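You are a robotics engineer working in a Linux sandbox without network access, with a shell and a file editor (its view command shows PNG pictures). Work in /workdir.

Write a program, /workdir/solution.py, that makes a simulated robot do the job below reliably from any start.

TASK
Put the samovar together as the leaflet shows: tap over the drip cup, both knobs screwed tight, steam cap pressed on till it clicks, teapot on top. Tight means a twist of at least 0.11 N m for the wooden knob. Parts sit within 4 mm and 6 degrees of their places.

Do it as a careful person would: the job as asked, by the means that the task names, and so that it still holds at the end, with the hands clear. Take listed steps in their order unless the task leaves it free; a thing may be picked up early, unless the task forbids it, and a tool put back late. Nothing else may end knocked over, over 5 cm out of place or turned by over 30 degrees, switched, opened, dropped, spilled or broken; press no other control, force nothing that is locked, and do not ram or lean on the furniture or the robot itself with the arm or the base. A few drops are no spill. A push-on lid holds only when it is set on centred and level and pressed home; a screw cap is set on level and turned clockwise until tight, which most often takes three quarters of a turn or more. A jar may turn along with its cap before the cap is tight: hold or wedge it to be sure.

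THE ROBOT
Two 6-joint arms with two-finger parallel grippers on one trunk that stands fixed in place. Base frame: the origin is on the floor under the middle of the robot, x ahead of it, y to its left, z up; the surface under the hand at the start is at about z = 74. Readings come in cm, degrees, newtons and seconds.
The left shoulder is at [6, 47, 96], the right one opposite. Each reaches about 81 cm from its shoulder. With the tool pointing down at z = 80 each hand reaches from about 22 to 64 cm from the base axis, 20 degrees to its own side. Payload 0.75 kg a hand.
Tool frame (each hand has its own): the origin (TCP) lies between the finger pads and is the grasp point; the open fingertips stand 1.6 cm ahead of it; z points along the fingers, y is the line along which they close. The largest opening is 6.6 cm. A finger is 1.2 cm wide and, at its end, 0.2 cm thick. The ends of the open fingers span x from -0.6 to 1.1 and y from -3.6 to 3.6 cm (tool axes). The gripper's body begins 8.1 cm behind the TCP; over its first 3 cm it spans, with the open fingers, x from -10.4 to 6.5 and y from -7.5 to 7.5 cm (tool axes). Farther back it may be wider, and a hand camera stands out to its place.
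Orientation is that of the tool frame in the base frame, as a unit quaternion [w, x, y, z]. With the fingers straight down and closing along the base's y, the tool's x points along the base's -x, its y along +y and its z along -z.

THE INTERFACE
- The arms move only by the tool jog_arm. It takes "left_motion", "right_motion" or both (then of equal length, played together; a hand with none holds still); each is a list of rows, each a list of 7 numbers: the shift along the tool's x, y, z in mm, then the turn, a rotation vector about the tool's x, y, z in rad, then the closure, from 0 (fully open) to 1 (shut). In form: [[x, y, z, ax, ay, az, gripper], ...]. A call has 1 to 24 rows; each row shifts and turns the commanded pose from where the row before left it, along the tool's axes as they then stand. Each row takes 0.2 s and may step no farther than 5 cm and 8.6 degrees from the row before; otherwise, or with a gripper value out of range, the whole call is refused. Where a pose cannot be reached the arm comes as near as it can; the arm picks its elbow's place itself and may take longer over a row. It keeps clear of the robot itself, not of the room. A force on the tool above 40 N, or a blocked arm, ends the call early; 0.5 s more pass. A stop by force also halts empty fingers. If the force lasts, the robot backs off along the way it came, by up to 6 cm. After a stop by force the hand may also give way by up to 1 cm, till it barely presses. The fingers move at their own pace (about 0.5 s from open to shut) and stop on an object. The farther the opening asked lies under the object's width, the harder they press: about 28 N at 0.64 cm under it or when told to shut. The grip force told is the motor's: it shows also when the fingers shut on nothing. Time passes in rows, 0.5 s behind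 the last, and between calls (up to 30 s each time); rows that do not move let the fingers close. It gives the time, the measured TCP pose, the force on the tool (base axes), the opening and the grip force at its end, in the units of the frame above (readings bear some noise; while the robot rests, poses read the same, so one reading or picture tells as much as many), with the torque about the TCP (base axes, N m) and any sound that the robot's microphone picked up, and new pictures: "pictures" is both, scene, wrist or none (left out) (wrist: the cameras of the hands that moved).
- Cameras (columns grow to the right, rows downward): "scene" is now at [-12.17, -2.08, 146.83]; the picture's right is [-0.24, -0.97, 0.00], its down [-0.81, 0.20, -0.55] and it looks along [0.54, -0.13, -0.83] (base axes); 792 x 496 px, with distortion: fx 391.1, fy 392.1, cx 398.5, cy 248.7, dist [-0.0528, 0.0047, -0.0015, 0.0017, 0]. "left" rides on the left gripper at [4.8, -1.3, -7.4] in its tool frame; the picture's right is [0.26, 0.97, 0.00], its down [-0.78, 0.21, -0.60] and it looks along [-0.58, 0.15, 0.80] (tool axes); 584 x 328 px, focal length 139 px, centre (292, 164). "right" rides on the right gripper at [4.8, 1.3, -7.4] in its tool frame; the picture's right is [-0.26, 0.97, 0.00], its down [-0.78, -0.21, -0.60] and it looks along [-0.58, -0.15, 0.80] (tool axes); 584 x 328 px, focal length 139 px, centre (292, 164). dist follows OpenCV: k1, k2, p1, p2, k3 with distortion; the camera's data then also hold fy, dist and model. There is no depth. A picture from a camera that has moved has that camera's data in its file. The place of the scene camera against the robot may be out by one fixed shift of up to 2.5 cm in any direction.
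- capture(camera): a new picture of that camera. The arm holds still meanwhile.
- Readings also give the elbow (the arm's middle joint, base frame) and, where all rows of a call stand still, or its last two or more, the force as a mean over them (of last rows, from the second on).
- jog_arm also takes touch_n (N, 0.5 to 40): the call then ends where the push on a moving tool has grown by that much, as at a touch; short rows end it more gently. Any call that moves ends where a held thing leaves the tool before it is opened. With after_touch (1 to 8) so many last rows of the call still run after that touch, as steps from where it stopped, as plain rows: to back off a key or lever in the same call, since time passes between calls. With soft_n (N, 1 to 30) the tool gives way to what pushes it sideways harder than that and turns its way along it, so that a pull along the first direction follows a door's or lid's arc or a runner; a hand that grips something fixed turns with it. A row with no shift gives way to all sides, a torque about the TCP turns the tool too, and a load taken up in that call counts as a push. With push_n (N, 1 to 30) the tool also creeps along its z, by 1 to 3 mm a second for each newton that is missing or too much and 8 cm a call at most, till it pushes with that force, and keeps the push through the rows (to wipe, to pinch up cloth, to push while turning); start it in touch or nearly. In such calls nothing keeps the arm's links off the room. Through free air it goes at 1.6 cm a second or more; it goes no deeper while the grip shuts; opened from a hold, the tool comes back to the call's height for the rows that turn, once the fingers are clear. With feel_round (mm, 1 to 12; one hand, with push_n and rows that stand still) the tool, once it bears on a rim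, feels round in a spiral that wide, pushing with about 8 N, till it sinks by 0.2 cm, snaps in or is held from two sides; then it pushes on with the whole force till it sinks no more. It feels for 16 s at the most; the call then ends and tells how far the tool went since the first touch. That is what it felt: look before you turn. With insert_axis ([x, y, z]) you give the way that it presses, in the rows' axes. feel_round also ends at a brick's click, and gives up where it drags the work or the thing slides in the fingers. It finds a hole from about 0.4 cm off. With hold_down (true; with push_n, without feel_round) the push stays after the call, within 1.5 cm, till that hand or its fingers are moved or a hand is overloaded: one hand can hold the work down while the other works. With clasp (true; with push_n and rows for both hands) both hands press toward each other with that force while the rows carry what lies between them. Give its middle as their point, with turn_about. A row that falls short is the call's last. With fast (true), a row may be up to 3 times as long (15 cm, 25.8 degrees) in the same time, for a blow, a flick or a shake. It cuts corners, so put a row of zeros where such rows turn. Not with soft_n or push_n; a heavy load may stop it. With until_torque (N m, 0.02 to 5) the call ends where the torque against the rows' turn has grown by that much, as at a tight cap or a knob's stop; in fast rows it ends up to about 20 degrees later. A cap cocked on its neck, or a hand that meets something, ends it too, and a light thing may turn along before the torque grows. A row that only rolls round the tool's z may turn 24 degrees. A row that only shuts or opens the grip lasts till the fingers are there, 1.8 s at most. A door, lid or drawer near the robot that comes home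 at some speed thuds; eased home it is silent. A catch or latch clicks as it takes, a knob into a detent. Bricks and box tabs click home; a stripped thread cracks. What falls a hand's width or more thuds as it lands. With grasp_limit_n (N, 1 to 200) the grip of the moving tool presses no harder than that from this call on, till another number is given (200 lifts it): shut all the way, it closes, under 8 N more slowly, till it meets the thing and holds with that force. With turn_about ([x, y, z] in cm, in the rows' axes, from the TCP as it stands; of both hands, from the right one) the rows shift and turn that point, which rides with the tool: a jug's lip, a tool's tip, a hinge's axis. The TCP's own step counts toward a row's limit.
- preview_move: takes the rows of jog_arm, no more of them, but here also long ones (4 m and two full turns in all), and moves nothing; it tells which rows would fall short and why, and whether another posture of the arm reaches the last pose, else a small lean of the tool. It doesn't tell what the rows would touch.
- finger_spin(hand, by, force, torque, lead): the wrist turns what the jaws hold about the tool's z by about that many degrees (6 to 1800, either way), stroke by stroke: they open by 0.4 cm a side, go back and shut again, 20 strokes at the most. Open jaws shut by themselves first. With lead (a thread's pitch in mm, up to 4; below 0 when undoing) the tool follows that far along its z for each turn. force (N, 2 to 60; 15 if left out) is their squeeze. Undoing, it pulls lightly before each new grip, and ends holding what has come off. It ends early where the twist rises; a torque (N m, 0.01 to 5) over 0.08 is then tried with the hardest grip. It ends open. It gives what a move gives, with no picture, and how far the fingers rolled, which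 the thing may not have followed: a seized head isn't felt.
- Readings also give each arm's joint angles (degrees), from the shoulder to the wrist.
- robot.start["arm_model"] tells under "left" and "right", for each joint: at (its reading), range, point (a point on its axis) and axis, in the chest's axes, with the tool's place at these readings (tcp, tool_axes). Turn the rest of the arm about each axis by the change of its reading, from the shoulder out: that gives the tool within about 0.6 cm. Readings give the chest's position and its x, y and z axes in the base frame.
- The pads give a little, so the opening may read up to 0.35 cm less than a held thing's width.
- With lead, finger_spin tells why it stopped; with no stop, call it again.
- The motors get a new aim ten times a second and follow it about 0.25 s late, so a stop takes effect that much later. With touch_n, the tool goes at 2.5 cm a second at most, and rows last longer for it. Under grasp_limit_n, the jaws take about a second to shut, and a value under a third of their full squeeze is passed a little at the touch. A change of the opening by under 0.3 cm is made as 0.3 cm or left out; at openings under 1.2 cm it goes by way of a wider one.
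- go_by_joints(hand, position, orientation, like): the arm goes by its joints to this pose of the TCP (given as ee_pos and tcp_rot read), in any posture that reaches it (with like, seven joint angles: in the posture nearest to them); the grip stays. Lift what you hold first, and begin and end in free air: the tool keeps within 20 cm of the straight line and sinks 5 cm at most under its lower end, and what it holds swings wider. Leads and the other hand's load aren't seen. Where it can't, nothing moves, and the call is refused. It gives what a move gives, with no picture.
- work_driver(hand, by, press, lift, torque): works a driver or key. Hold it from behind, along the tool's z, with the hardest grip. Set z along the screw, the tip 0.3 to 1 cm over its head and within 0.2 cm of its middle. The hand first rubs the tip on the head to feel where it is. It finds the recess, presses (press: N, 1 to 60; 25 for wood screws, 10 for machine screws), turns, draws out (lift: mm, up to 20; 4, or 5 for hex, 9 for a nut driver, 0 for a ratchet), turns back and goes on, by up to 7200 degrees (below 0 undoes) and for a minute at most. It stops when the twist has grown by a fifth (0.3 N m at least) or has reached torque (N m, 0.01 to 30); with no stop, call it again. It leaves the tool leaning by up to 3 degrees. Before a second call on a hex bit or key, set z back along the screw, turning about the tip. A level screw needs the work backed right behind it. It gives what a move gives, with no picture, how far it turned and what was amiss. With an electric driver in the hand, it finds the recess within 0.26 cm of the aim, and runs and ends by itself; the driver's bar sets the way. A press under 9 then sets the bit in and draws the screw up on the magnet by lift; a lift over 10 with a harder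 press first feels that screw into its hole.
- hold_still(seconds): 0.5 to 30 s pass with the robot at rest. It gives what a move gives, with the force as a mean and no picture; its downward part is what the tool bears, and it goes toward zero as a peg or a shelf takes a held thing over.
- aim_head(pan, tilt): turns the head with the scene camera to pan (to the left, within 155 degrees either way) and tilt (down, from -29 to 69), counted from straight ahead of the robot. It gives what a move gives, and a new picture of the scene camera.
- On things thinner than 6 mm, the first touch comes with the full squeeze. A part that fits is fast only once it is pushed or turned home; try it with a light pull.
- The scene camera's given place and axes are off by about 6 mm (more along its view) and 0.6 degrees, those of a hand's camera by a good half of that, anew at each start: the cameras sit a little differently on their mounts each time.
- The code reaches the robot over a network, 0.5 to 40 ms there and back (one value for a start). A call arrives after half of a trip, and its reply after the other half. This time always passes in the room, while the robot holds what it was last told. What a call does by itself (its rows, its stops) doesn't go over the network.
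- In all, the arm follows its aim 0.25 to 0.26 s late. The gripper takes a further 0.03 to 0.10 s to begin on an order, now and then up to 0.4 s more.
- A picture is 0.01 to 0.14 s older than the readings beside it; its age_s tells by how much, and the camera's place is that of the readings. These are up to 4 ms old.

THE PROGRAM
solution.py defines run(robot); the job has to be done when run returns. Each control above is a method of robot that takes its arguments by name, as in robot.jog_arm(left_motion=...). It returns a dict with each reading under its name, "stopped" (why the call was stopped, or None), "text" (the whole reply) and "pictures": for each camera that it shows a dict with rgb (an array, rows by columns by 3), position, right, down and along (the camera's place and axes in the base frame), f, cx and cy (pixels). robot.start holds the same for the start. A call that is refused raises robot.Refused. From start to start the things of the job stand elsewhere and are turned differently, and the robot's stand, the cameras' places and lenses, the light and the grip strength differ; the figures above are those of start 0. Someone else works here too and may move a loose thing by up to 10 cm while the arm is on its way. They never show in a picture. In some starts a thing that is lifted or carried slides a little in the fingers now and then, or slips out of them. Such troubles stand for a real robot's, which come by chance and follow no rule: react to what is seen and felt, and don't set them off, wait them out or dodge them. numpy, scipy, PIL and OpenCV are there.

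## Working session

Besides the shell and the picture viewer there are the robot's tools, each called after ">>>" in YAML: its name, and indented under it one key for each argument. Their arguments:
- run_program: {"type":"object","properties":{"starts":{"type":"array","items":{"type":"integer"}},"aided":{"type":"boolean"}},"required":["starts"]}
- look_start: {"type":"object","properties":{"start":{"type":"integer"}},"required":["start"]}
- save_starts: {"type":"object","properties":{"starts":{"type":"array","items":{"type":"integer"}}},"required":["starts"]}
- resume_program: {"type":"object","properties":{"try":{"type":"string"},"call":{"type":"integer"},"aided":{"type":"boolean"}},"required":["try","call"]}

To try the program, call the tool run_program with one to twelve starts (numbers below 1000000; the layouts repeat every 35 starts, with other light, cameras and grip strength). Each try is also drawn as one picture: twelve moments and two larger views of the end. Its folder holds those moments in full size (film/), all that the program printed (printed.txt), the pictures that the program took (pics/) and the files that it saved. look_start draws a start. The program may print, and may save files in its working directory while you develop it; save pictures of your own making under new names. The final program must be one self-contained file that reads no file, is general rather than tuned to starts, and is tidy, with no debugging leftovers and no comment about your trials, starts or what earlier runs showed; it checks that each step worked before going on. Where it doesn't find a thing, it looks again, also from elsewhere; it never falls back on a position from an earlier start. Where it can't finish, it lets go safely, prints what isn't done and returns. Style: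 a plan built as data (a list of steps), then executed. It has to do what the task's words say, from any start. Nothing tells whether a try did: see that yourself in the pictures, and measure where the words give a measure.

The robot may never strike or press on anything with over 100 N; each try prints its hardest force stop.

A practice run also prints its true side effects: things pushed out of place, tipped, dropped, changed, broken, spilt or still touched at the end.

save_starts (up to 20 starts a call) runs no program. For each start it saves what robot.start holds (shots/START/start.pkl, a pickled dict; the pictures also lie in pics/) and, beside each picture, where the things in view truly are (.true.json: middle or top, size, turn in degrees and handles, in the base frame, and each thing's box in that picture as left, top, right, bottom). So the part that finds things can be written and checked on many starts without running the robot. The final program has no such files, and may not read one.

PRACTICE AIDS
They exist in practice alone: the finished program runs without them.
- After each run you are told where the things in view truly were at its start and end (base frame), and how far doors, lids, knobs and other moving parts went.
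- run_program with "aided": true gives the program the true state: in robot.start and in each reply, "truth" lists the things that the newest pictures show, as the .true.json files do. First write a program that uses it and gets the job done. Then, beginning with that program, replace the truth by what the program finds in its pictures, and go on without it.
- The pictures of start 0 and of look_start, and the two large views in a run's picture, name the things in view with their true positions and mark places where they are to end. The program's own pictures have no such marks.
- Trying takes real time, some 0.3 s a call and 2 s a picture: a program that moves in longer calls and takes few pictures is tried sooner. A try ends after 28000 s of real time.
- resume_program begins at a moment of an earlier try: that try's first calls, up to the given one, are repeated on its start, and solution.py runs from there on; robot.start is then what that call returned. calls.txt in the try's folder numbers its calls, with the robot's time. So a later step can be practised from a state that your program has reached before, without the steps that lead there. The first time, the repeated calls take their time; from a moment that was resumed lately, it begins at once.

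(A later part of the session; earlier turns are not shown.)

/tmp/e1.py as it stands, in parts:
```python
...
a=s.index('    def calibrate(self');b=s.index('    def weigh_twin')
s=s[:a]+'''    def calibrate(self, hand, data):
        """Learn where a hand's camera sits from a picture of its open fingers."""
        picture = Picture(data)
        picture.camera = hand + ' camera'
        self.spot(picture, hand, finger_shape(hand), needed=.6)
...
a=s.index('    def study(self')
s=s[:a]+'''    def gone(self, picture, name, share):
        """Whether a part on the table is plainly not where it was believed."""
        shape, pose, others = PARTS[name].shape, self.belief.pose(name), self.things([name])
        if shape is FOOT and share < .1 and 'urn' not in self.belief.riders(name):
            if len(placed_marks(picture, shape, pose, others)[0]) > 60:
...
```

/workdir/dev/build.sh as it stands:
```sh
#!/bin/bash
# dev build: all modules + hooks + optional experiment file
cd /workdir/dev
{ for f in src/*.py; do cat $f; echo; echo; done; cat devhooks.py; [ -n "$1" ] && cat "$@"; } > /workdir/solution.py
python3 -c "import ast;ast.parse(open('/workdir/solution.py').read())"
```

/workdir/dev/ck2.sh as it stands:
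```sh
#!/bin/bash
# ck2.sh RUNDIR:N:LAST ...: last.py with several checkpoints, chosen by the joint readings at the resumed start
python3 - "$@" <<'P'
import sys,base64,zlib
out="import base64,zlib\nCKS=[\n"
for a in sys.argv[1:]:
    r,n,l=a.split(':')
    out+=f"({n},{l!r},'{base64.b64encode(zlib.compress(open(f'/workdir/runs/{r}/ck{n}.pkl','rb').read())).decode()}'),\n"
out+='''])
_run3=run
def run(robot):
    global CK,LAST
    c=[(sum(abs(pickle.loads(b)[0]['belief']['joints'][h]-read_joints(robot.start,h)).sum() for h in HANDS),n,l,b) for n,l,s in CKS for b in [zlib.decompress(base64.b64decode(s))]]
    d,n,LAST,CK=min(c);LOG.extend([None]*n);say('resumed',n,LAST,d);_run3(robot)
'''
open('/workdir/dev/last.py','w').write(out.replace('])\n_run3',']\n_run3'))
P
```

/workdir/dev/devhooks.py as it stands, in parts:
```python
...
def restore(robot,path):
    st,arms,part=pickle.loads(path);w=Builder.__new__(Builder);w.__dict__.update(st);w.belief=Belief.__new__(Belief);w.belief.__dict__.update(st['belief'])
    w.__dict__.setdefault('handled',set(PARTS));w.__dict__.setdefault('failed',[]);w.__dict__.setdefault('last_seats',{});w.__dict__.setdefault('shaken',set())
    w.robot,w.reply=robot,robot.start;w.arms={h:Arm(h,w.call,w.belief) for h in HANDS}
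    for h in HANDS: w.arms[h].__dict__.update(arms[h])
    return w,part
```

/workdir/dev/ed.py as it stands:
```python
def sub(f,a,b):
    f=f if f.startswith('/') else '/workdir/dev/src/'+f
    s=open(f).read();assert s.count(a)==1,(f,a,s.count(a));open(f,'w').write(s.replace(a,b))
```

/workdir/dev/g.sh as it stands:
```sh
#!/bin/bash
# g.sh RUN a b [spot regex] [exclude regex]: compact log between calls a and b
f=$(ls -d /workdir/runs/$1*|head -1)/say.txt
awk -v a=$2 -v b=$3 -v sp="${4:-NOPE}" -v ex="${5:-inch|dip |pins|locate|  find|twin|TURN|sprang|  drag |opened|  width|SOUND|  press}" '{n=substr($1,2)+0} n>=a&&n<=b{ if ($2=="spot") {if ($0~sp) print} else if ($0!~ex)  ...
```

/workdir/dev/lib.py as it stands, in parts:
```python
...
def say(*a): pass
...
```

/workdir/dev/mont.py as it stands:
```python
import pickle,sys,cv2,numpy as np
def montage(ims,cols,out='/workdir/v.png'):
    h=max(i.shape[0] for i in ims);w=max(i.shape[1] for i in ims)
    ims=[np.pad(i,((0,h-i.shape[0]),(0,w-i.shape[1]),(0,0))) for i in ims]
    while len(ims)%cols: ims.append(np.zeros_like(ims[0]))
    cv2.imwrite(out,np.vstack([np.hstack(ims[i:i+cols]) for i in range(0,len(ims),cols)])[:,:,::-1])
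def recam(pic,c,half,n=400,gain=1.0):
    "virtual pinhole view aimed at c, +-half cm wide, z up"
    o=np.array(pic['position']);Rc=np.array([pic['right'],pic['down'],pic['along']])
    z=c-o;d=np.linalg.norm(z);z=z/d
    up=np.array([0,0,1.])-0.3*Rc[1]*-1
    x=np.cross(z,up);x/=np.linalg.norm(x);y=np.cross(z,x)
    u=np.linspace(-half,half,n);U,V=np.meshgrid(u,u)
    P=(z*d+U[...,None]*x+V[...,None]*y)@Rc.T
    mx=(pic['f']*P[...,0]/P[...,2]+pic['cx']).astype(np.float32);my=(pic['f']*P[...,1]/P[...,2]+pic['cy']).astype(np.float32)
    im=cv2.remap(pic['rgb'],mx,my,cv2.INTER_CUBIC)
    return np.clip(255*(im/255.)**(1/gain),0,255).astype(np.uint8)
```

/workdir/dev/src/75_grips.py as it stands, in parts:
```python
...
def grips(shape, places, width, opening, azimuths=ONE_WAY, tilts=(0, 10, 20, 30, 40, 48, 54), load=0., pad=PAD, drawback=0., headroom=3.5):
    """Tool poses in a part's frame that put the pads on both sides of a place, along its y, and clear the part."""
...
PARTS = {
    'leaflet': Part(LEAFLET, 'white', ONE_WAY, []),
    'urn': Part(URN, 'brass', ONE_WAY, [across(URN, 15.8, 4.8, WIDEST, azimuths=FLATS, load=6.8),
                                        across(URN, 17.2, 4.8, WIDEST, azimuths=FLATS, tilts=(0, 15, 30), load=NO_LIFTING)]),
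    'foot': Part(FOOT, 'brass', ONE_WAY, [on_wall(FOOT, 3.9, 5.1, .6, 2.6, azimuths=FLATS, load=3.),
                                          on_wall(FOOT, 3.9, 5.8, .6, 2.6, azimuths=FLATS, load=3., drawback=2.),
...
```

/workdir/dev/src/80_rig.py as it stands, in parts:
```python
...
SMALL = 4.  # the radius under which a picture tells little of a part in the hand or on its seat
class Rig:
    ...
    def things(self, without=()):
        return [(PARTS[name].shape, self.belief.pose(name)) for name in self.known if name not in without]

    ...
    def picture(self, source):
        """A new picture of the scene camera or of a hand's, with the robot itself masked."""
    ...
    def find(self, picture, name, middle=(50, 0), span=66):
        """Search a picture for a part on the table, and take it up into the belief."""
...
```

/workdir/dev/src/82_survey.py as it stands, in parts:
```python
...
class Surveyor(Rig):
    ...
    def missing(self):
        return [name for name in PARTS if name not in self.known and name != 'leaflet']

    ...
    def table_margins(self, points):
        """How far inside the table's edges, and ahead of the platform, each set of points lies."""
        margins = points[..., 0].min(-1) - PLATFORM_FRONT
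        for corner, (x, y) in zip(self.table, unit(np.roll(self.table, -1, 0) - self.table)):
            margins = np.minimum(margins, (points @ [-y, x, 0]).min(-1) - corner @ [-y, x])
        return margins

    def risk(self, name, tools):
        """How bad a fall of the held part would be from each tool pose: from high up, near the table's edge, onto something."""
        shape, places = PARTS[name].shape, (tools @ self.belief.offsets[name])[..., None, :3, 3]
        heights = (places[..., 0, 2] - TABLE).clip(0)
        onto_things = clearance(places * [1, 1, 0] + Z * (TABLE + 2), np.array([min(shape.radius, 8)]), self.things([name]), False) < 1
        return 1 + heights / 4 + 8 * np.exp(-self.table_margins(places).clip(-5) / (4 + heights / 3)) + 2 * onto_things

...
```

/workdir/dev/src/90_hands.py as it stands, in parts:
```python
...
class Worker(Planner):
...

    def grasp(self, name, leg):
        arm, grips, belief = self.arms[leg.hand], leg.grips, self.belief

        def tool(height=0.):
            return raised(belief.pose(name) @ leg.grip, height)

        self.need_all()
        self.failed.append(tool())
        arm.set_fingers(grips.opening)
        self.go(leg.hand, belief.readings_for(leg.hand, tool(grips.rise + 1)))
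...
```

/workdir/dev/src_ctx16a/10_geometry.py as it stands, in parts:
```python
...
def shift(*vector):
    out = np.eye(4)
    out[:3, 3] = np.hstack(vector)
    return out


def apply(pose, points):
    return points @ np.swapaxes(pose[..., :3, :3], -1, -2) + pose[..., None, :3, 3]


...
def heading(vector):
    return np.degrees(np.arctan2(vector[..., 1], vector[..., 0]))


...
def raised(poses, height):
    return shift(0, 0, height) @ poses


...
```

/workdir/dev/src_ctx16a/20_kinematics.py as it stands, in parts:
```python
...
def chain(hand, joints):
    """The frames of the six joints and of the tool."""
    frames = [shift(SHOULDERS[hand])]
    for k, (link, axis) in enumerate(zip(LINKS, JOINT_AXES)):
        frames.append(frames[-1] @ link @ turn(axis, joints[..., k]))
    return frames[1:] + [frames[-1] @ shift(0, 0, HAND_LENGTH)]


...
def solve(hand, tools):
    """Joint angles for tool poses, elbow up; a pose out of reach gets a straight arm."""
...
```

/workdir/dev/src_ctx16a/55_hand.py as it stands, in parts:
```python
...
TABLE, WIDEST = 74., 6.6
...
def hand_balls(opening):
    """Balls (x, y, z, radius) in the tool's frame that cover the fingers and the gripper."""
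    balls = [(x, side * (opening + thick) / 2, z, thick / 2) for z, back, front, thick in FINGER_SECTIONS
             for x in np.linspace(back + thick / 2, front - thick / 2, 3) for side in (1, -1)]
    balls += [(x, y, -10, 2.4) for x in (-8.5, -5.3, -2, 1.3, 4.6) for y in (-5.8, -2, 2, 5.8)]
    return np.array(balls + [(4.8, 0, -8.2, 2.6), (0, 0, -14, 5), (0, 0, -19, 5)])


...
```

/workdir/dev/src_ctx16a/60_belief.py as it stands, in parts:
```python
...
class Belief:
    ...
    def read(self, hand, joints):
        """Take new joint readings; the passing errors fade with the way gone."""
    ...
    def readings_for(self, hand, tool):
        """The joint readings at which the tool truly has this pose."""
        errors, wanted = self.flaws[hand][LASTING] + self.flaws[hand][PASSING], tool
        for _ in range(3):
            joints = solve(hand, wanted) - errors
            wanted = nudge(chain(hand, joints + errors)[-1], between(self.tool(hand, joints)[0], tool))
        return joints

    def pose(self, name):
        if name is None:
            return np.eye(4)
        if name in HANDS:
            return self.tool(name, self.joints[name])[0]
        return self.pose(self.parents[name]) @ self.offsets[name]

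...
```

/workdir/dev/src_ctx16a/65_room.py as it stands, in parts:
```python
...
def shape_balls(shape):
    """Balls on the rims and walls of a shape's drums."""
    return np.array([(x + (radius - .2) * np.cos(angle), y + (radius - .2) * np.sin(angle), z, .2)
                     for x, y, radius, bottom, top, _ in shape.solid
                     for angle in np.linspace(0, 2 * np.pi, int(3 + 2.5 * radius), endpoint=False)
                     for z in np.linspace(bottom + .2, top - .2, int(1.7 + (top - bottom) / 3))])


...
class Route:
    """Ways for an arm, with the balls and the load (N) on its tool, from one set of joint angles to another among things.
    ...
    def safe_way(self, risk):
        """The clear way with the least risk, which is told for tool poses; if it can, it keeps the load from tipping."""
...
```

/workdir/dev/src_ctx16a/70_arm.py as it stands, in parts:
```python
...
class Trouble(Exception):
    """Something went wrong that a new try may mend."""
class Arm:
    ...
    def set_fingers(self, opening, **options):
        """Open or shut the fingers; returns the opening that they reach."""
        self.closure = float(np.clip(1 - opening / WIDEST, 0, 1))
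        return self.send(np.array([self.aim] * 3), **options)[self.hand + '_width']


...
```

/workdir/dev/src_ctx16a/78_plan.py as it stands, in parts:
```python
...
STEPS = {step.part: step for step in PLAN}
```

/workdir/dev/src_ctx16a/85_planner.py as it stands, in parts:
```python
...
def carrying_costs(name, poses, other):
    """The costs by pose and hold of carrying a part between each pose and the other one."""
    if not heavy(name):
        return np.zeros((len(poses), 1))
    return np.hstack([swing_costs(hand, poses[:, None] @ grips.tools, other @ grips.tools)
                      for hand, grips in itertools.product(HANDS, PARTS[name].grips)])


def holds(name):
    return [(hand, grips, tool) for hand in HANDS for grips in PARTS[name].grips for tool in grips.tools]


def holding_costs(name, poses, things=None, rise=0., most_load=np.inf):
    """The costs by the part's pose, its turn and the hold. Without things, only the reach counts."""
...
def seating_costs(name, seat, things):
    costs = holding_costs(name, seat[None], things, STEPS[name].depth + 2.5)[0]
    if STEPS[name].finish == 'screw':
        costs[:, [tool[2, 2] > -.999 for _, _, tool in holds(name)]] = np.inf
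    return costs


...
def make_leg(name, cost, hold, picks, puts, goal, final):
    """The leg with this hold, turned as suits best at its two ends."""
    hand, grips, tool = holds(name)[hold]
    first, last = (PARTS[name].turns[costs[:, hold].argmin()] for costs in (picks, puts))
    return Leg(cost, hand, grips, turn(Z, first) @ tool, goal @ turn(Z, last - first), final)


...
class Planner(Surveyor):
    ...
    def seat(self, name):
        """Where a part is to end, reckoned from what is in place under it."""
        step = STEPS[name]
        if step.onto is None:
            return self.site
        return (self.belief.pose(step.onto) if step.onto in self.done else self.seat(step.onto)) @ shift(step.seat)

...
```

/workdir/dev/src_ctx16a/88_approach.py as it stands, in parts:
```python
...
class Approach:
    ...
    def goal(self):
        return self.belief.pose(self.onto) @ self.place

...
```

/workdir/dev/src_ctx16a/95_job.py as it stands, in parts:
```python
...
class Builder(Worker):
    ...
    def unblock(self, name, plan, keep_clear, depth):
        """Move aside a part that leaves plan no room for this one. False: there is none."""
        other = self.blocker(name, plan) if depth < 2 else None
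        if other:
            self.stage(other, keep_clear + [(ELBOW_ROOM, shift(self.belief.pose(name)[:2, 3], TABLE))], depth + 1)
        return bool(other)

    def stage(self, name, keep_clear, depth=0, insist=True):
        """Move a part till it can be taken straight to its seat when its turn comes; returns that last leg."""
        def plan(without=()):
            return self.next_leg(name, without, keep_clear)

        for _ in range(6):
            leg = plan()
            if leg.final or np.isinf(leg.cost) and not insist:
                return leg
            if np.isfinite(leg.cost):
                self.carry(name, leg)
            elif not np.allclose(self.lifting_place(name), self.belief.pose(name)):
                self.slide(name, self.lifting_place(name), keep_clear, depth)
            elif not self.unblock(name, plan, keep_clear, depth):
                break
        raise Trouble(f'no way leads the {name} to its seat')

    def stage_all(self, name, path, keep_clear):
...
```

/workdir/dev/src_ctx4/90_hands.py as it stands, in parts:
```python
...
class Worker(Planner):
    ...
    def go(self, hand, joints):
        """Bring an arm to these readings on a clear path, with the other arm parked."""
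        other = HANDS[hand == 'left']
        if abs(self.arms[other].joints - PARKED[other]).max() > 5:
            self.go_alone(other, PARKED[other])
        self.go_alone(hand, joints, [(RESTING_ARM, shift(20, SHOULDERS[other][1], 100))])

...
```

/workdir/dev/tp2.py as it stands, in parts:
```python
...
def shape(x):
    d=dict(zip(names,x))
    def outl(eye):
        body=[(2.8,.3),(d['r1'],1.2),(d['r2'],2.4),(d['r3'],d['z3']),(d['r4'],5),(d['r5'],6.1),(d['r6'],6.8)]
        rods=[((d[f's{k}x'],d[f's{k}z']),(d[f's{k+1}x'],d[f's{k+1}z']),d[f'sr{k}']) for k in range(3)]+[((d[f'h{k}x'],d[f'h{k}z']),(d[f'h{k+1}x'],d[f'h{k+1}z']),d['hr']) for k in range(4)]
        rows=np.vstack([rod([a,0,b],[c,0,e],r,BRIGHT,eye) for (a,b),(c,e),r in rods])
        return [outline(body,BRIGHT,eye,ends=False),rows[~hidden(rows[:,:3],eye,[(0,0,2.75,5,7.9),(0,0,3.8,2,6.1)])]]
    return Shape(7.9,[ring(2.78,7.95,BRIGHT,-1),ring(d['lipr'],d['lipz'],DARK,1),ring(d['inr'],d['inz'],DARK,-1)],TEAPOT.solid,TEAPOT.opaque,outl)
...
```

```bash
cd /workdir/dev; cat > cq3.py <<'E'
exec(open('lib.py').read())
import time
class R:
    start={}
w,_=restore(R,open('/workdir/runs/051_start244/ck797.pkl','rb').read())
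n='teapot lid'
def way(leg):
    h=leg.hand;a=solve(h,raised(w.belief.pose(n)@leg.grip,3));b=solve(h,raised(leg.goal@leg.grip,3.1))
    own=shape_balls(PARTS[n].shape);balls=np.vstack([hand_balls(1.4),np.c_[apply(inv(leg.grip),own[:,:3]),own[:,3]]])
    keep=w.belief.offsets[n];things=w.things([n]);w.belief.offsets[n]=inv(leg.grip)
    r=Route(h,a,b,balls,0,things).safe_way(lambda t:w.risk(n,t))
    if not r: w.belief.offsets[n]=keep;return None
    T=chain(h,r[0])[-1];k=w.risk(n,T);w.belief.offsets[n]=keep
    P=(T@inv(leg.grip))[:,:3,3]
    return round((k[1:]*norm(np.diff(P,axis=0),axis=1)).sum()),P[:,0].min().round(),len(P),a.round(),b.round()
print(w.belief.pose('urn')[:3,3],heading(w.belief.pose('urn')[:3,0]))
now=w.things([n]);start=w.belief.pose(n)[None]
picks=holding_costs(n,start,now)[0];puts=seating_costs(n,w.seat(n),now)
for h,(hand,g,tool) in enumerate(holds(n)):
    if np.isfinite(picks[:,h].min()+puts[:,h].min()):
        print(hand,round(np.degrees(np.arctan2(tool[0,2],-tool[2,2]))));print(' pick',picks[:,h].round(1));print(' put',puts[:,h].round(1))
        t=time.time();print(way(make_leg(n,0,h,picks,puts,w.seat(n),True)),time.time()-t)
E
python3 cq3.py
```

```text
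[37.09  2.65 79.36] -109.52180283206894
right 54
 pick [inf inf inf inf inf inf inf inf inf 2.4 2.1 2.1 2.4 inf inf inf inf inf inf inf inf inf inf inf]
 put [inf inf inf inf inf inf inf inf 1.7 1.6 1.6 1.6 1.6 1.6 1.6 1.9 inf inf inf inf inf inf inf inf]
(473, np.float64(24.0), 21, array([  25.,   33.,  118.,   44.,   73., -155.]), array([ 65.,  14.,  77., -29.,  42.,  37.])) 0.32523083686828613
right 48
 pick [inf inf inf inf inf inf inf inf 2.4 1.8 1.6 1.7 2.1 inf inf inf inf inf inf inf inf inf inf inf]
 put [inf inf inf inf inf inf inf inf 1.5 1.4 1.3 1.3 1.3 1.3 1.4 inf inf inf inf inf inf inf inf inf]
(476, np.float64(24.0), 19, array([  27.,   29.,  120.,   42.,   68., -152.]), array([59., 14., 72., -3., 46.,  5.])) 0.25739026069641113
right 40
 pick [inf inf inf inf inf inf inf inf 1.4 1.1 1.1 1.2 1.6 inf inf inf inf inf inf inf inf inf inf inf]
 put [inf inf inf inf inf inf inf inf 2.4 1.2 1.1 1.  1.  1.1 1.5 inf inf inf inf inf inf inf inf inf]
(476, np.float64(24.0), 19, array([  30.,   25.,  122.,   39.,   62., -148.]), array([59., 20., 61., -2., 60.,  4.])) 0.23619484901428223
right 30
 pick [inf inf inf inf inf inf inf inf 0.7 0.6 0.6 0.7 1.  1.9 inf inf inf inf inf inf inf inf inf inf]
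 put [inf inf inf inf inf inf inf inf inf inf 1.7 1.2 1.4 inf inf inf inf inf inf inf inf inf inf inf]
(483, np.float64(24.0), 19, array([  35.,   20.,  125.,   34.,   54., -140.]), array([59., 30., 40., -2., 80.,  3.])) 0.25266456604003906
right -30
 pick [0.4 0.4 2.2 inf inf inf inf inf inf inf inf inf inf inf inf inf inf inf inf inf inf 0.6 0.5 0.4]
 put [inf inf inf inf inf inf inf inf inf inf inf inf inf inf inf inf inf inf inf inf inf inf 2.2 inf]
(893, np.float64(17.0), 26, array([ 40.,  25., 115.,  21.,  65.,  27.]), array([  62.,   31.,   39.,  -11.,   82., -160.])) 0.48528432846069336
right -40
 pick [0.6 0.6 0.8 inf inf inf inf inf inf inf inf inf inf inf inf inf inf inf inf inf 1.  0.8 0.7 0.7]
 put [inf 1.2 1.4 inf inf inf inf inf inf inf inf inf inf inf inf inf inf inf inf inf 2.  1.1 1.7 inf]
(936, np.float64(17.0), 26, array([ 41.,  33., 105.,  17.,  79.,  18.]), array([  67.,   26.,   51.,  -26.,   73., -138.])) 0.43114376068115234
right -48
 pick [0.9 0.8 1.7 inf inf inf inf inf inf inf inf inf inf inf inf inf inf inf inf inf 1.3 1.1 1.  0.9]
 put [2.1 1.3 1.4 2.7 inf inf inf inf inf inf inf inf inf inf inf inf inf inf inf inf 1.5 1.3 1.5 inf]
(483, np.float64(24.0), 21, array([ 40.,  39., 100.,  18.,  87.,  16.]), array([ 49.,  19.,  66.,  32.,  58., 135.])) 0.27263450622558594
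```

```bash
cd /workdir/dev; ./g.sh 051_start246 760 904 'NOPE' 'inch|dip |pins|locate|  find|twin|TURN|sprang|  drag |opened|  width|SOUND|  press|    turn|settle' | cut -c1-170
```

```text
[779] placed steam cap [-0. -0. -0. -0.29 -0.11 -104.46] T c [33.7, 2.7, 93.9] tilt 0 yaw 1.0 be [-0.75 -0.09 -0.06]
[779] yaw doubt urn 0.30887459979646464
[779] misfit urn [0.05 0.21 0.01 0.45 -0.32 1.95] T c [35.8, 2.5, 88.3] tilt 0 yaw -105.0 be [-0.77 -0. -0.02]
[779] aside 0.17932061910596053
[779] yaw doubt ring lid 0.2204099868231043
[779] misfit ring lid [0.06 -0. -0. -0.31 0.09 2.78] T c [39.3, 1.5, 93.5] tilt 0 yaw -101.0 be [-0.67 0.02 -0.02]
[779] aside 0.05824785337613886
[779] SLIDE ring lid left cost 1.0 True [38.63 1.52 91.78] yaw -101 -> [38.63 1.52 91.78] yaw -104 tilt 10
[790] pick ring lid left miss [0. -0. -0.08 0. 0. -0.] [-54.45 36.34 57.37 0.41 74.06 1.78] T c [39.3, 1.5, 93.5] tilt 0 yaw -101.0 be [-0.68 0.05 -0.03]
[800] dragged [-0.05 0.15 -0. 0.11 -0.36 -4.78] T c [39.2, 1.6, 93.5] tilt 0 yaw -109.0 be [-0.64 0.1 -0.02]
[800] yaw doubt ring lid 5.886864547263257
[803] misfit ring lid [-0.04 -0.06 -0.02 -0.35 0.27 -11.02] T c [39.2, 1.6, 93.5] tilt 0 yaw -109.0 be [-0.7 0.12 -0.05]
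[803] aside 0.06850235316842274
[803] SLIDE ring lid left cost 0.9 True [38.5 1.71 91.75] yaw -110 -> [38.5 1.71 91.75] yaw -101 tilt 10
[811] pick ring lid left miss [0.06 0. -0.03 -0. 0. -0.] [-54.15 35.95 58.14 -0.72 73.9 10.68] T c [39.2, 1.6, 93.5] tilt 0 yaw -109.0 be [-0.7 0.11 -0.04]
[821] dragged [0.1 -0.05 0.01 0.29 0.06 0.06] T c [39.3, 1.6, 93.5] tilt 0 yaw -101.0 be [-0.73 0.07 -0.04]
[821] yaw doubt ring lid 5.923076591967652
[824] misfit ring lid [0.01 0.02 -0.02 -0.48 0.51 -5.01] T c [39.3, 1.6, 93.5] tilt 0 yaw -101.0 be [-0.75 0.04 -0.05]
[824] aside 0.021556857878891476
[824] yaw doubt tap key 1.2025638280652375
[824] misfit tap key [-0.04 -0.06 -0.02 0.15 0.22 -0.15] T c [27.1, 2.9, 86.7] tilt 0 yaw -94.0 be [-0.75 -0.02 -0.16]
[824] aside 0.06266745613794655
[824] SLIDE tap key left cost 1.7 True [26.36 2.87 83.39] yaw -96 -> [26.36 2.87 83.39] yaw -99 tilt 1
[835] pick tap key left miss [0.11 -0.01 0.06 -0. -0. -0.] [-65.73 30.3 79.26 1.26 67.95 30.58] T c [27.1, 2.9, 86.7] tilt 0 yaw -94.0 be [-0.64 0.02 -0.15]
[845] dragged [0.07 0.06 0.01 -0.04 0.12 0.24] T c [27.0, 3.0, 86.7] tilt 0 yaw -100.0 be [-0.49 -0.03 -0.14]
[845] yaw doubt tap key 2.9557760251120158
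[845] misfit tap key [0.02 -0.01 -0. 0.01 0. -2.32] T c [27.0, 3.0, 86.7] tilt 0 yaw -100.0 be [-0.49 -0.03 -0.14]
[845] aside 0.013295003989160344
[845] yaw doubt urn 0.37549311377452793
[845] misfit urn [0.1 0.21 0. 0.79 -0.44 8.83] T c [35.5, 2.0, 88.3] tilt 0 yaw -97.0 be [-0.56 -0.06 -0.02]
[845] aside 0.2055001784810034
[845] SLIDE urn left cost 1.1 True [38.69 1.49 79.38] yaw -97 -> [38.69 1.49 79.38] yaw -106 tilt 16
[853] pick urn left miss [-0.03 0.02 -0.09 0. 0. -0.] [-55.02 30.91 62.59 2.01 68.77 -3.87] T c [35.5, 2.0, 88.3] tilt 0 yaw -97.0 be [-0.59 -0.04 -0.02]
[863] dragged [-0.17 0.08 -0.01 0.03 0.03 0.52] T c [35.5, 2.6, 88.3] tilt 0 yaw -106.0 be [-0.63 0.01 -0.03]
[863] yaw doubt urn 0.41595285753644184
[863] misfit urn [0.06 0. -0. 0.68 -0.4 0.52] T c [35.5, 2.6, 88.3] tilt 0 yaw -106.0 be [-0.63 0.01 -0.03]
[863] aside 0.039081914809953516
[863] yaw doubt ring lid 0.27136130797866853
[863] misfit ring lid [0.01 0.02 -0.02 -0.39 0.56 -4.81] T c [39.2, 1.6, 93.5] tilt 0 yaw -110.0 be [-0.73 0.05 -0.05]
[863] aside 0.018772457699189022
[863] SLIDE ring lid left cost 0.9 True [38.47 1.65 91.76] yaw -110 -> [38.47 1.65 91.76] yaw -105 tilt 10
[871] pick ring lid left miss [-0. 0.01 -0.14 -0. 0. 0.] [-54.11 36.4 57.12 -0.89 74.71 11.56] T c [39.2, 1.6, 93.5] tilt 0 yaw -110.0 be [-0.72 0.02 -0.04]
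[881] dragged [0.03 0.12 0.01 -0.11 -0.02 -0.09] T c [39.2, 1.7, 93.5] tilt 0 yaw -106.0 be [-0.71 0.04 -0.03]
[881] yaw doubt ring lid 0.9949110873212679
[881] misfit ring lid [-0.12 0.03 -0.01 -0.38 0.54 -0.18] T c [39.2, 1.7, 93.5] tilt 0 yaw -106.0 be [-0.71 0.04 -0.03]
[881] aside 0.10762190226249711
[881] yaw doubt tap key 2.9484770266341003
[881] misfit tap key [0. -0. -0. -0. -0. -2.71] T c [27.3, 4.9, 86.7] tilt 0 yaw -109.0 be [-0.62 -0.08 -0.13]
[881] aside 0.0027855486059481065
[881] SLIDE tap key right cost 1.8 True [26.68 4.82 83.42] yaw -108 -> [26.68 4.82 83.42] yaw -106 tilt 9
[894] pick tap key right miss [-0.03 0.03 0.04 0. 0. -0.] [68.52 39.22 63.78 -1.06 65.46 0.31] T c [27.3, 4.9, 86.7] tilt 0 yaw -109.0 be [-0.57 0.02 -0.07]
[904] dragged [0.02 0.08 -0.02 -0.08 0.21 0.88] T c [27.4, 4.9, 86.7] tilt 0 yaw -105.0 be [-0.62 0.06 -0.09]
[904] yaw doubt tap key 2.9342745195443696
[904] misfit tap key [-0. -0.08 0. -0.26 -0.06 1.05] T c [27.4, 4.9, 86.7] tilt 0 yaw -105.0 be [-0.62 0.06 -0.09]
[904] aside 0.06527556045081523
[904] yaw doubt urn 0.41848069791450954
[904] misfit urn [0.02 0.17 0.03 0.7 -0.49 0.09] T c [35.6, 2.6, 88.3] tilt 0 yaw -106.0 be [-0.58 0.01 0.01]
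[904] aside 0.14540859881208412
[904] yaw doubt ring lid 0.4724969339081355
[904] misfit ring lid [-0.11 -0.05 0. -0.26 0.17 2.45] T c [39.3, 1.7, 93.5] tilt 0 yaw -106.0 be [-0.73 0.09 -0.]
[904] aside 0.11368094378408837
[904] yaw doubt tap key 2.932235373407862
[904] misfit tap key [-0.01 -0.06 0. -0.13 -0.04 1.02] T c [27.4, 4.9, 86.7] tilt 0 yaw -105.0 be [-0.61 0.06 -0.09]
[904] aside 0.05070545486728866
[904] STEP crown t 1369.7
[904] LEG crown right cost 0.7 True [64. -36. 74.] -> [39. 2. 95.] yaw 47 lean 0 tilt 20
```

```bash
cd /workdir/dev; cat > cq4.py <<'E'
exec(open('lib.py').read())
import time,re
class R:
    start={}
def way(w,n,leg):
    h=leg.hand;a=solve(h,raised(w.belief.pose(n)@leg.grip,3));b=solve(h,raised(leg.goal@leg.grip,STEPS[n].depth+2.5))
    own=shape_balls(PARTS[n].shape);balls=np.vstack([hand_balls(leg.grips.width),np.c_[apply(inv(leg.grip),own[:,:3]),own[:,3]]])
    keep=w.belief.offsets[n];things=w.things([n]);w.belief.offsets[n]=inv(leg.grip)
    r=Route(h,a,b,balls,leg.grips.load,things).safe_way(lambda t:w.risk(n,t))
    if not r: w.belief.offsets[n]=keep;return 9999,0
    T=chain(h,r[0])[-1];k=w.risk(n,T);w.belief.offsets[n]=keep
    P=(T@inv(leg.grip))[:,:3,3]
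    return round((k[1:]*norm(np.diff(P,axis=0),axis=1)).sum()),round(w.table_margins(P[2:,None]).min())
for d in sorted(glob.glob('/workdir/runs/051_*')):
    out=[]
    for c,n in re.findall(r'\[(\d+)\] STEP (.*) t ',open(d+'/say.txt').read()):
        if n=='foot': continue
        w,_=restore(R,open(f'{d}/ck{c}.pkl','rb').read())
        if w.missing() or w.belief.parents[n]: continue
        now=w.things([n]);start=w.belief.pose(n)[None]
        picks=holding_costs(n,start,now)[0];puts=seating_costs(n,w.seat(n),now)
        t=picks.min(0)+puts.min(0)+carrying_costs(n,start,w.seat(n))[0]
        if t.min()>8: continue
        L=[(t[h],*way(w,n,make_leg(n,0,h,picks,puts,w.seat(n),True))) for h in np.argsort(t)[:5] if t[h]<t.min()+1.5]
        b=min(L,key=lambda x:x[0]+x[1]/150)
        out.append(f'{n[:8]} {L[0][1]}/{L[0][2]}'+(f'->{b[1]}/{b[2]}' if b is not L[0] else ''))
    print(d[-3:],'; '.join(out))
E
time python3 cq4.py
```

```text
235 ash pan 151/16; grate 116/16; tap key 274/4->257/4; ring lid 356/16; first kn 269/16; second k 240/16; steam ca 412/10->386/9; crown 366/16->338/16; teapot 402/16; teapot l 489/12
236 ash pan 140/10; grate 127/14; urn 175/15; tap key 333/3; ring lid 353/15->345/15; first kn 9999/0; second k 243/16; steam ca 365/7; crown 337/15; teapot 416/15; teapot l 428/16
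237 ash pan 167/10; grate 129/11; urn 211/11; tap key 555/-3; ring lid 383/11; first kn 278/13; second k 274/10; steam ca 391/4; crown 396/11->393/11; teapot 422/11; teapot l 507/11->452/11
238 ash pan 146/15; grate 145/15; urn 194/15; tap key 216/4; ring lid 361/15; first kn 335/11; second k 248/18; steam ca 576/6->507/6; crown 351/15->349/15; teapot 400/15; teapot l 590/10->458/12
239 ash pan 157/8; grate 123/16; urn 173/16; tap key 145/19; ring lid 418/16->405/16; first kn 257/15; second k 272/18; steam ca 349/17->257/13; crown 369/16->350/16; teapot 423/16; teapot l 497/9
240 ash pan 218/17; grate 172/17; urn 144/17; tap key 140/7; ring lid 398/17; first kn 260/12; second k 225/21; steam ca 546/0->394/12; crown 365/17; teapot 422/16; teapot l 453/13
241 ash pan 434/8->406/8; grate 146/8; urn 237/8; tap key 179/20; ring lid 534/8; first kn 304/8; second k 375/7; steam ca 261/14->219/14
242 ash pan 175/6; grate 223/8->199/8; urn 202/8; tap key 161/11; ring lid 446/8; first kn 205/15; second k 412/2; steam ca 247/10; crown 406/8; teapot 461/8; teapot l 559/9->500/9
243 ash pan 167/9; grate 182/9; tap key 145/21; ring lid 560/7->421/9; first kn 280/8; first kn 262/8; second k 344/10; steam ca 233/15
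244 ash pan 150/11; grate 137/14; urn 217/16; tap key 272/4->256/4; ring lid 341/16; first kn 254/14; second k 220/18; steam ca 326/8; crown 339/16; teapot 408/16; teapot l 936/-4->483/9
245 ash pan 148/13->126/15; grate 154/13; tap key 340/1; ring lid 369/15; first kn 273/17; second k 236/14; steam ca 446/10; crown 390/15->362/15; teapot 437/15; teapot l 455/11
246 ash pan 134/9; grate 144/7; urn 192/9; tap key 409/-3; ring lid 380/9; first kn 265/7; second k 276/11; steam ca 448/3; crown 398/9->389/9; teapot 467/9; teapot l 493/9->449/9
real	2m27.409s
user	2m26.868s
sys	0m1.111s
```

```bash
cd /workdir/dev; cat > e_.py <<'E'
from ed import sub
sub('90_hands.py','''    def grasp(self, name, leg):
''','''    def inspect(self, name):
        """Search for a small part anew from close by, since from afar its ways of lying on the table look alike."""
        above = shift(self.belief.pose(name)[:2, 3], TABLE + 5)
        costs = holding_costs(name, above[None], self.things())[0]
        if PARTS[name].shape.radius < SMALL and not self.belief.parents[name] and np.isfinite(costs.min()):
            leg = make_leg(name, costs.min(), costs.min(0).argmin(), costs, costs, above, False)
            self.arms[leg.hand].set_fingers(leg.grips.opening)
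            self.go(leg.hand, self.belief.readings_for(leg.hand, above @ leg.grip))
            self.find(self.picture(leg.hand), name, above[:2, 3], 8)

    def grasp(self, name, leg):
''')
sub('95_job.py','''            elif not self.unblock(name, plan, keep_clear, depth):
                break
        raise Trouble(f'no way leads''','''            elif not self.unblock(name, plan, keep_clear, depth):
                self.inspect(name)
                break
        raise Trouble(f'no way leads''')
E
python3 e_.py; cat devhooks.py | sed -n '1,200p' | grep -n "def restore" -A22; cat main.py; ls /workdir/runs/051_start241/ck*; ls /workdir/runs/051_start243/ck*
```

```text
54:def restore(robot,path):
55-    st,arms,part=pickle.loads(path);w=Builder.__new__(Builder);w.__dict__.update(st);w.belief=Belief.__new__(Belief);w.belief.__dict__.update(st['belief'])
56-    w.__dict__.setdefault('handled',set(PARTS));w.__dict__.setdefault('failed',[]);w.__dict__.setdefault('last_seats',{});w.__dict__.setdefault('shaken',set())
57-    w.robot,w.reply=robot,robot.start;w.arms={h:Arm(h,w.call,w.belief) for h in HANDS}
58-    for h in HANDS: w.arms[h].__dict__.update(arms[h])
59-    return w,part
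_run=run
def run(robot):
    try:
        if globals().get('CK'):
            w,part=restore(robot,CK)
            for step in PLAN[list(STEPS).index(part):list(STEPS).index(globals().get('LAST','teapot lid'))+1]:
                if not w.attempt(step): break
            w.withdraw()
        else:
            if globals().get('LAST'): del PLAN[list(STEPS).index(LAST)+1:]
            _run(robot)
    except Exception as e:
        say(traceback.format_exc());print('ERR',repr(e))
    dump()
/workdir/runs/051_start241/ck240.pkl
/workdir/runs/051_start241/ck277.pkl
/workdir/runs/051_start241/ck3.pkl
/workdir/runs/051_start241/ck326.pkl
/workdir/runs/051_start241/ck364.pkl
/workdir/runs/051_start241/ck402.pkl
/workdir/runs/051_start241/ck447.pkl
/workdir/runs/051_start241/ck592.pkl
/workdir/runs/051_start241/ck742.pkl
/workdir/runs/051_start241/ck808.pkl
/workdir/runs/051_start241/ck838.pkl
/workdir/runs/051_start241/ck852.pkl
/workdir/runs/051_start241/ck868.pkl
/workdir/runs/051_start241/ck886.pkl
/workdir/runs/051_start241/ck899.pkl
/workdir/runs/051_start241/ck914.pkl
/workdir/runs/051_start241/ck932.pkl
/workdir/runs/051_start241/ck945.pkl
/workdir/runs/051_start243/ck217.pkl
/workdir/runs/051_start243/ck254.pkl
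/workdir/runs/051_start243/ck272.pkl
/workdir/runs/051_start243/ck3.pkl
/workdir/runs/051_start243/ck308.pkl
/workdir/runs/051_start243/ck315.pkl
/workdir/runs/051_start243/ck463.pkl
/workdir/runs/051_start243/ck536.pkl
/workdir/runs/051_start243/ck588.pkl
/workdir/runs/051_start243/ck605.pkl
/workdir/runs/051_start243/ck614.pkl
/workdir/runs/051_start243/ck743.pkl
/workdir/runs/051_start243/ck890.pkl
/workdir/runs/051_start243/ck906.pkl
/workdir/runs/051_start243/ck916.pkl
/workdir/runs/051_start243/ck917.pkl
/workdir/runs/051_start243/ck918.pkl
/workdir/runs/051_start243/ck920.pkl
/workdir/runs/051_start243/ck921.pkl
```

```bash
cd /workdir/dev; ./ck2.sh "051_start243:916:steam cap" "051_start241:742:steam cap" "051_start246:731:steam cap"; ./build.sh main.py last.py
```

```text
(no output)
```

>>> resume_program:
  try: "051_start243"
  call: 916
  aided: true

```text
start 243: the program ran to its end; ended at 2673 s after 608 calls; force stops 0; side effects: none; picture: runs/052_start243/film.png
truly, at the start (base frame, cm): samovar foot middle [55.7, 5.0, 77.1], turned 99.0 degrees; ash pan middle [36.7, 8.4, 75.0], turned -58.0 degrees; iron grate middle [43.3, -19.4, 75.4], turned 173.0 degrees; samovar urn middle [67.0, 41.7, 82.9], turned -143.0 degrees; ring lid middle [62.5, -14.7, 75.7], turned -94.0 degrees; samovar crown middle [58.6, -31.0, 76.2], turned -179.0 degrees; small teapot middle [43.5, -37.2, 77.9], turned 177.0 degrees; small teapot lid middle [62.0, -43.5, 75.6], turned -156.0 degrees; tap key middle [45.7, 44.2, 77.1], turned 147.0 degrees; wooden knob middle [36.9, 25.9, 75.2], turned -79.0 degrees; wooden knob middle [54.6, 18.4, 75.2], turned -151.0 degrees; steam cap middle [46.3, 19.7, 75.0], turned -44.0 degrees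; key block middle [40.0, 41.0, 75.1], turned -90.0 degrees
truly, at the end (base frame, cm): samovar foot middle [45.6, 12.7, 77.1], turned 100.0 degrees; samovar urn middle [43.5, 12.0, 88.3], turned 94.0 degrees; ring lid middle [39.7, 11.8, 93.5], turned 91.0 degrees; samovar crown middle [58.6, -31.0, 76.2], turned -179.0 degrees; small teapot middle [43.5, -37.2, 77.9], turned 177.0 degrees; small teapot lid middle [62.0, -43.5, 75.6], turned -156.0 degrees; tap key middle [51.9, 12.7, 86.7], turned -83.0 degrees; wooden knob middle [39.9, 5.6, 94.6], turned 40.0 degrees; wooden knob middle [39.6, 18.0, 94.6], turned 102.0 degrees; steam cap middle [44.4, 10.0, 93.7], turned -72.0 degrees; key block middle [40.0, 41.0, 75.1], turned -90.0 degrees
steam cap: no way leads the steam cap to its seat
steam cap: the steam cap does not click
steam cap: the fingers missed the steam cap
The steam cap shows nowhere else, so it is taken to be on its seat.
steam cap: the fingers missed the steam cap
The steam cap shows nowhere else, so it is taken to be on its seat.
steam cap: the steam cap does not click
steam cap: the steam cap does not click
steam cap: the fingers missed the steam cap
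The steam cap shows nowhere else, so it is taken to be on its seat.
steam cap: the fingers missed the steam cap
The steam cap shows nowhere else, so it is taken to be on its seat.
steam cap: the hand does not get at the steam cap
steam cap: the steam cap has moved
```

>>> resume_program:
  try: "051_start241"
  call: 742
  aided: true

```text
start 241: the program ran to its end; ended at 1249 s after 72 calls; force stops 0; side effects: none; picture: runs/053_start241/film.png
truly, at the start (base frame, cm): samovar foot middle [71.2, 16.1, 77.1], turned 85.0 degrees; ash pan middle [50.0, 13.5, 75.0], turned 149.0 degrees; iron grate middle [32.2, -5.9, 75.4], turned 81.0 degrees; samovar urn middle [49.9, 41.6, 82.9], turned -176.0 degrees; ring lid middle [51.0, -4.7, 75.7], turned -90.0 degrees; samovar crown middle [55.9, -20.9, 76.2], turned -71.0 degrees; small teapot middle [31.8, -17.2, 77.9], turned -172.0 degrees; small teapot lid middle [31.6, 2.8, 75.6], turned 82.0 degrees; tap key middle [43.5, 57.9, 77.1], turned 8.0 degrees; wooden knob middle [25.8, 22.4, 75.2], turned -176.0 degrees; wooden knob middle [31.3, 12.8, 75.2], turned 161.0 degrees; steam cap middle [45.1, 22.9, 75.0], turned 94.0 degrees; key block middle [30.0, 51.0, 75.1], turned -90.0 degrees
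truly, at the end (base frame, cm): samovar foot middle [33.5, 9.3, 77.1], turned 86.0 degrees; samovar urn middle [31.4, 9.3, 88.3], turned 84.0 degrees; ring lid middle [27.7, 9.7, 93.5], turned 86.0 degrees; samovar crown middle [55.9, -20.9, 76.2], turned -71.0 degrees; small teapot middle [31.8, -17.2, 77.9], turned -172.0 degrees; small teapot lid middle [40.5, 51.8, 75.6], turned 118.0 degrees; tap key middle [39.8, 8.5, 86.7], turned -96.0 degrees; wooden knob middle [27.2, 3.5, 94.6], turned 70.0 degrees; wooden knob middle [28.2, 15.9, 94.6], turned 97.0 degrees; steam cap middle [33.5, 9.2, 93.9], turned -167.0 degrees; key block middle [30.0, 51.0, 75.1], turned -90.0 degrees
```

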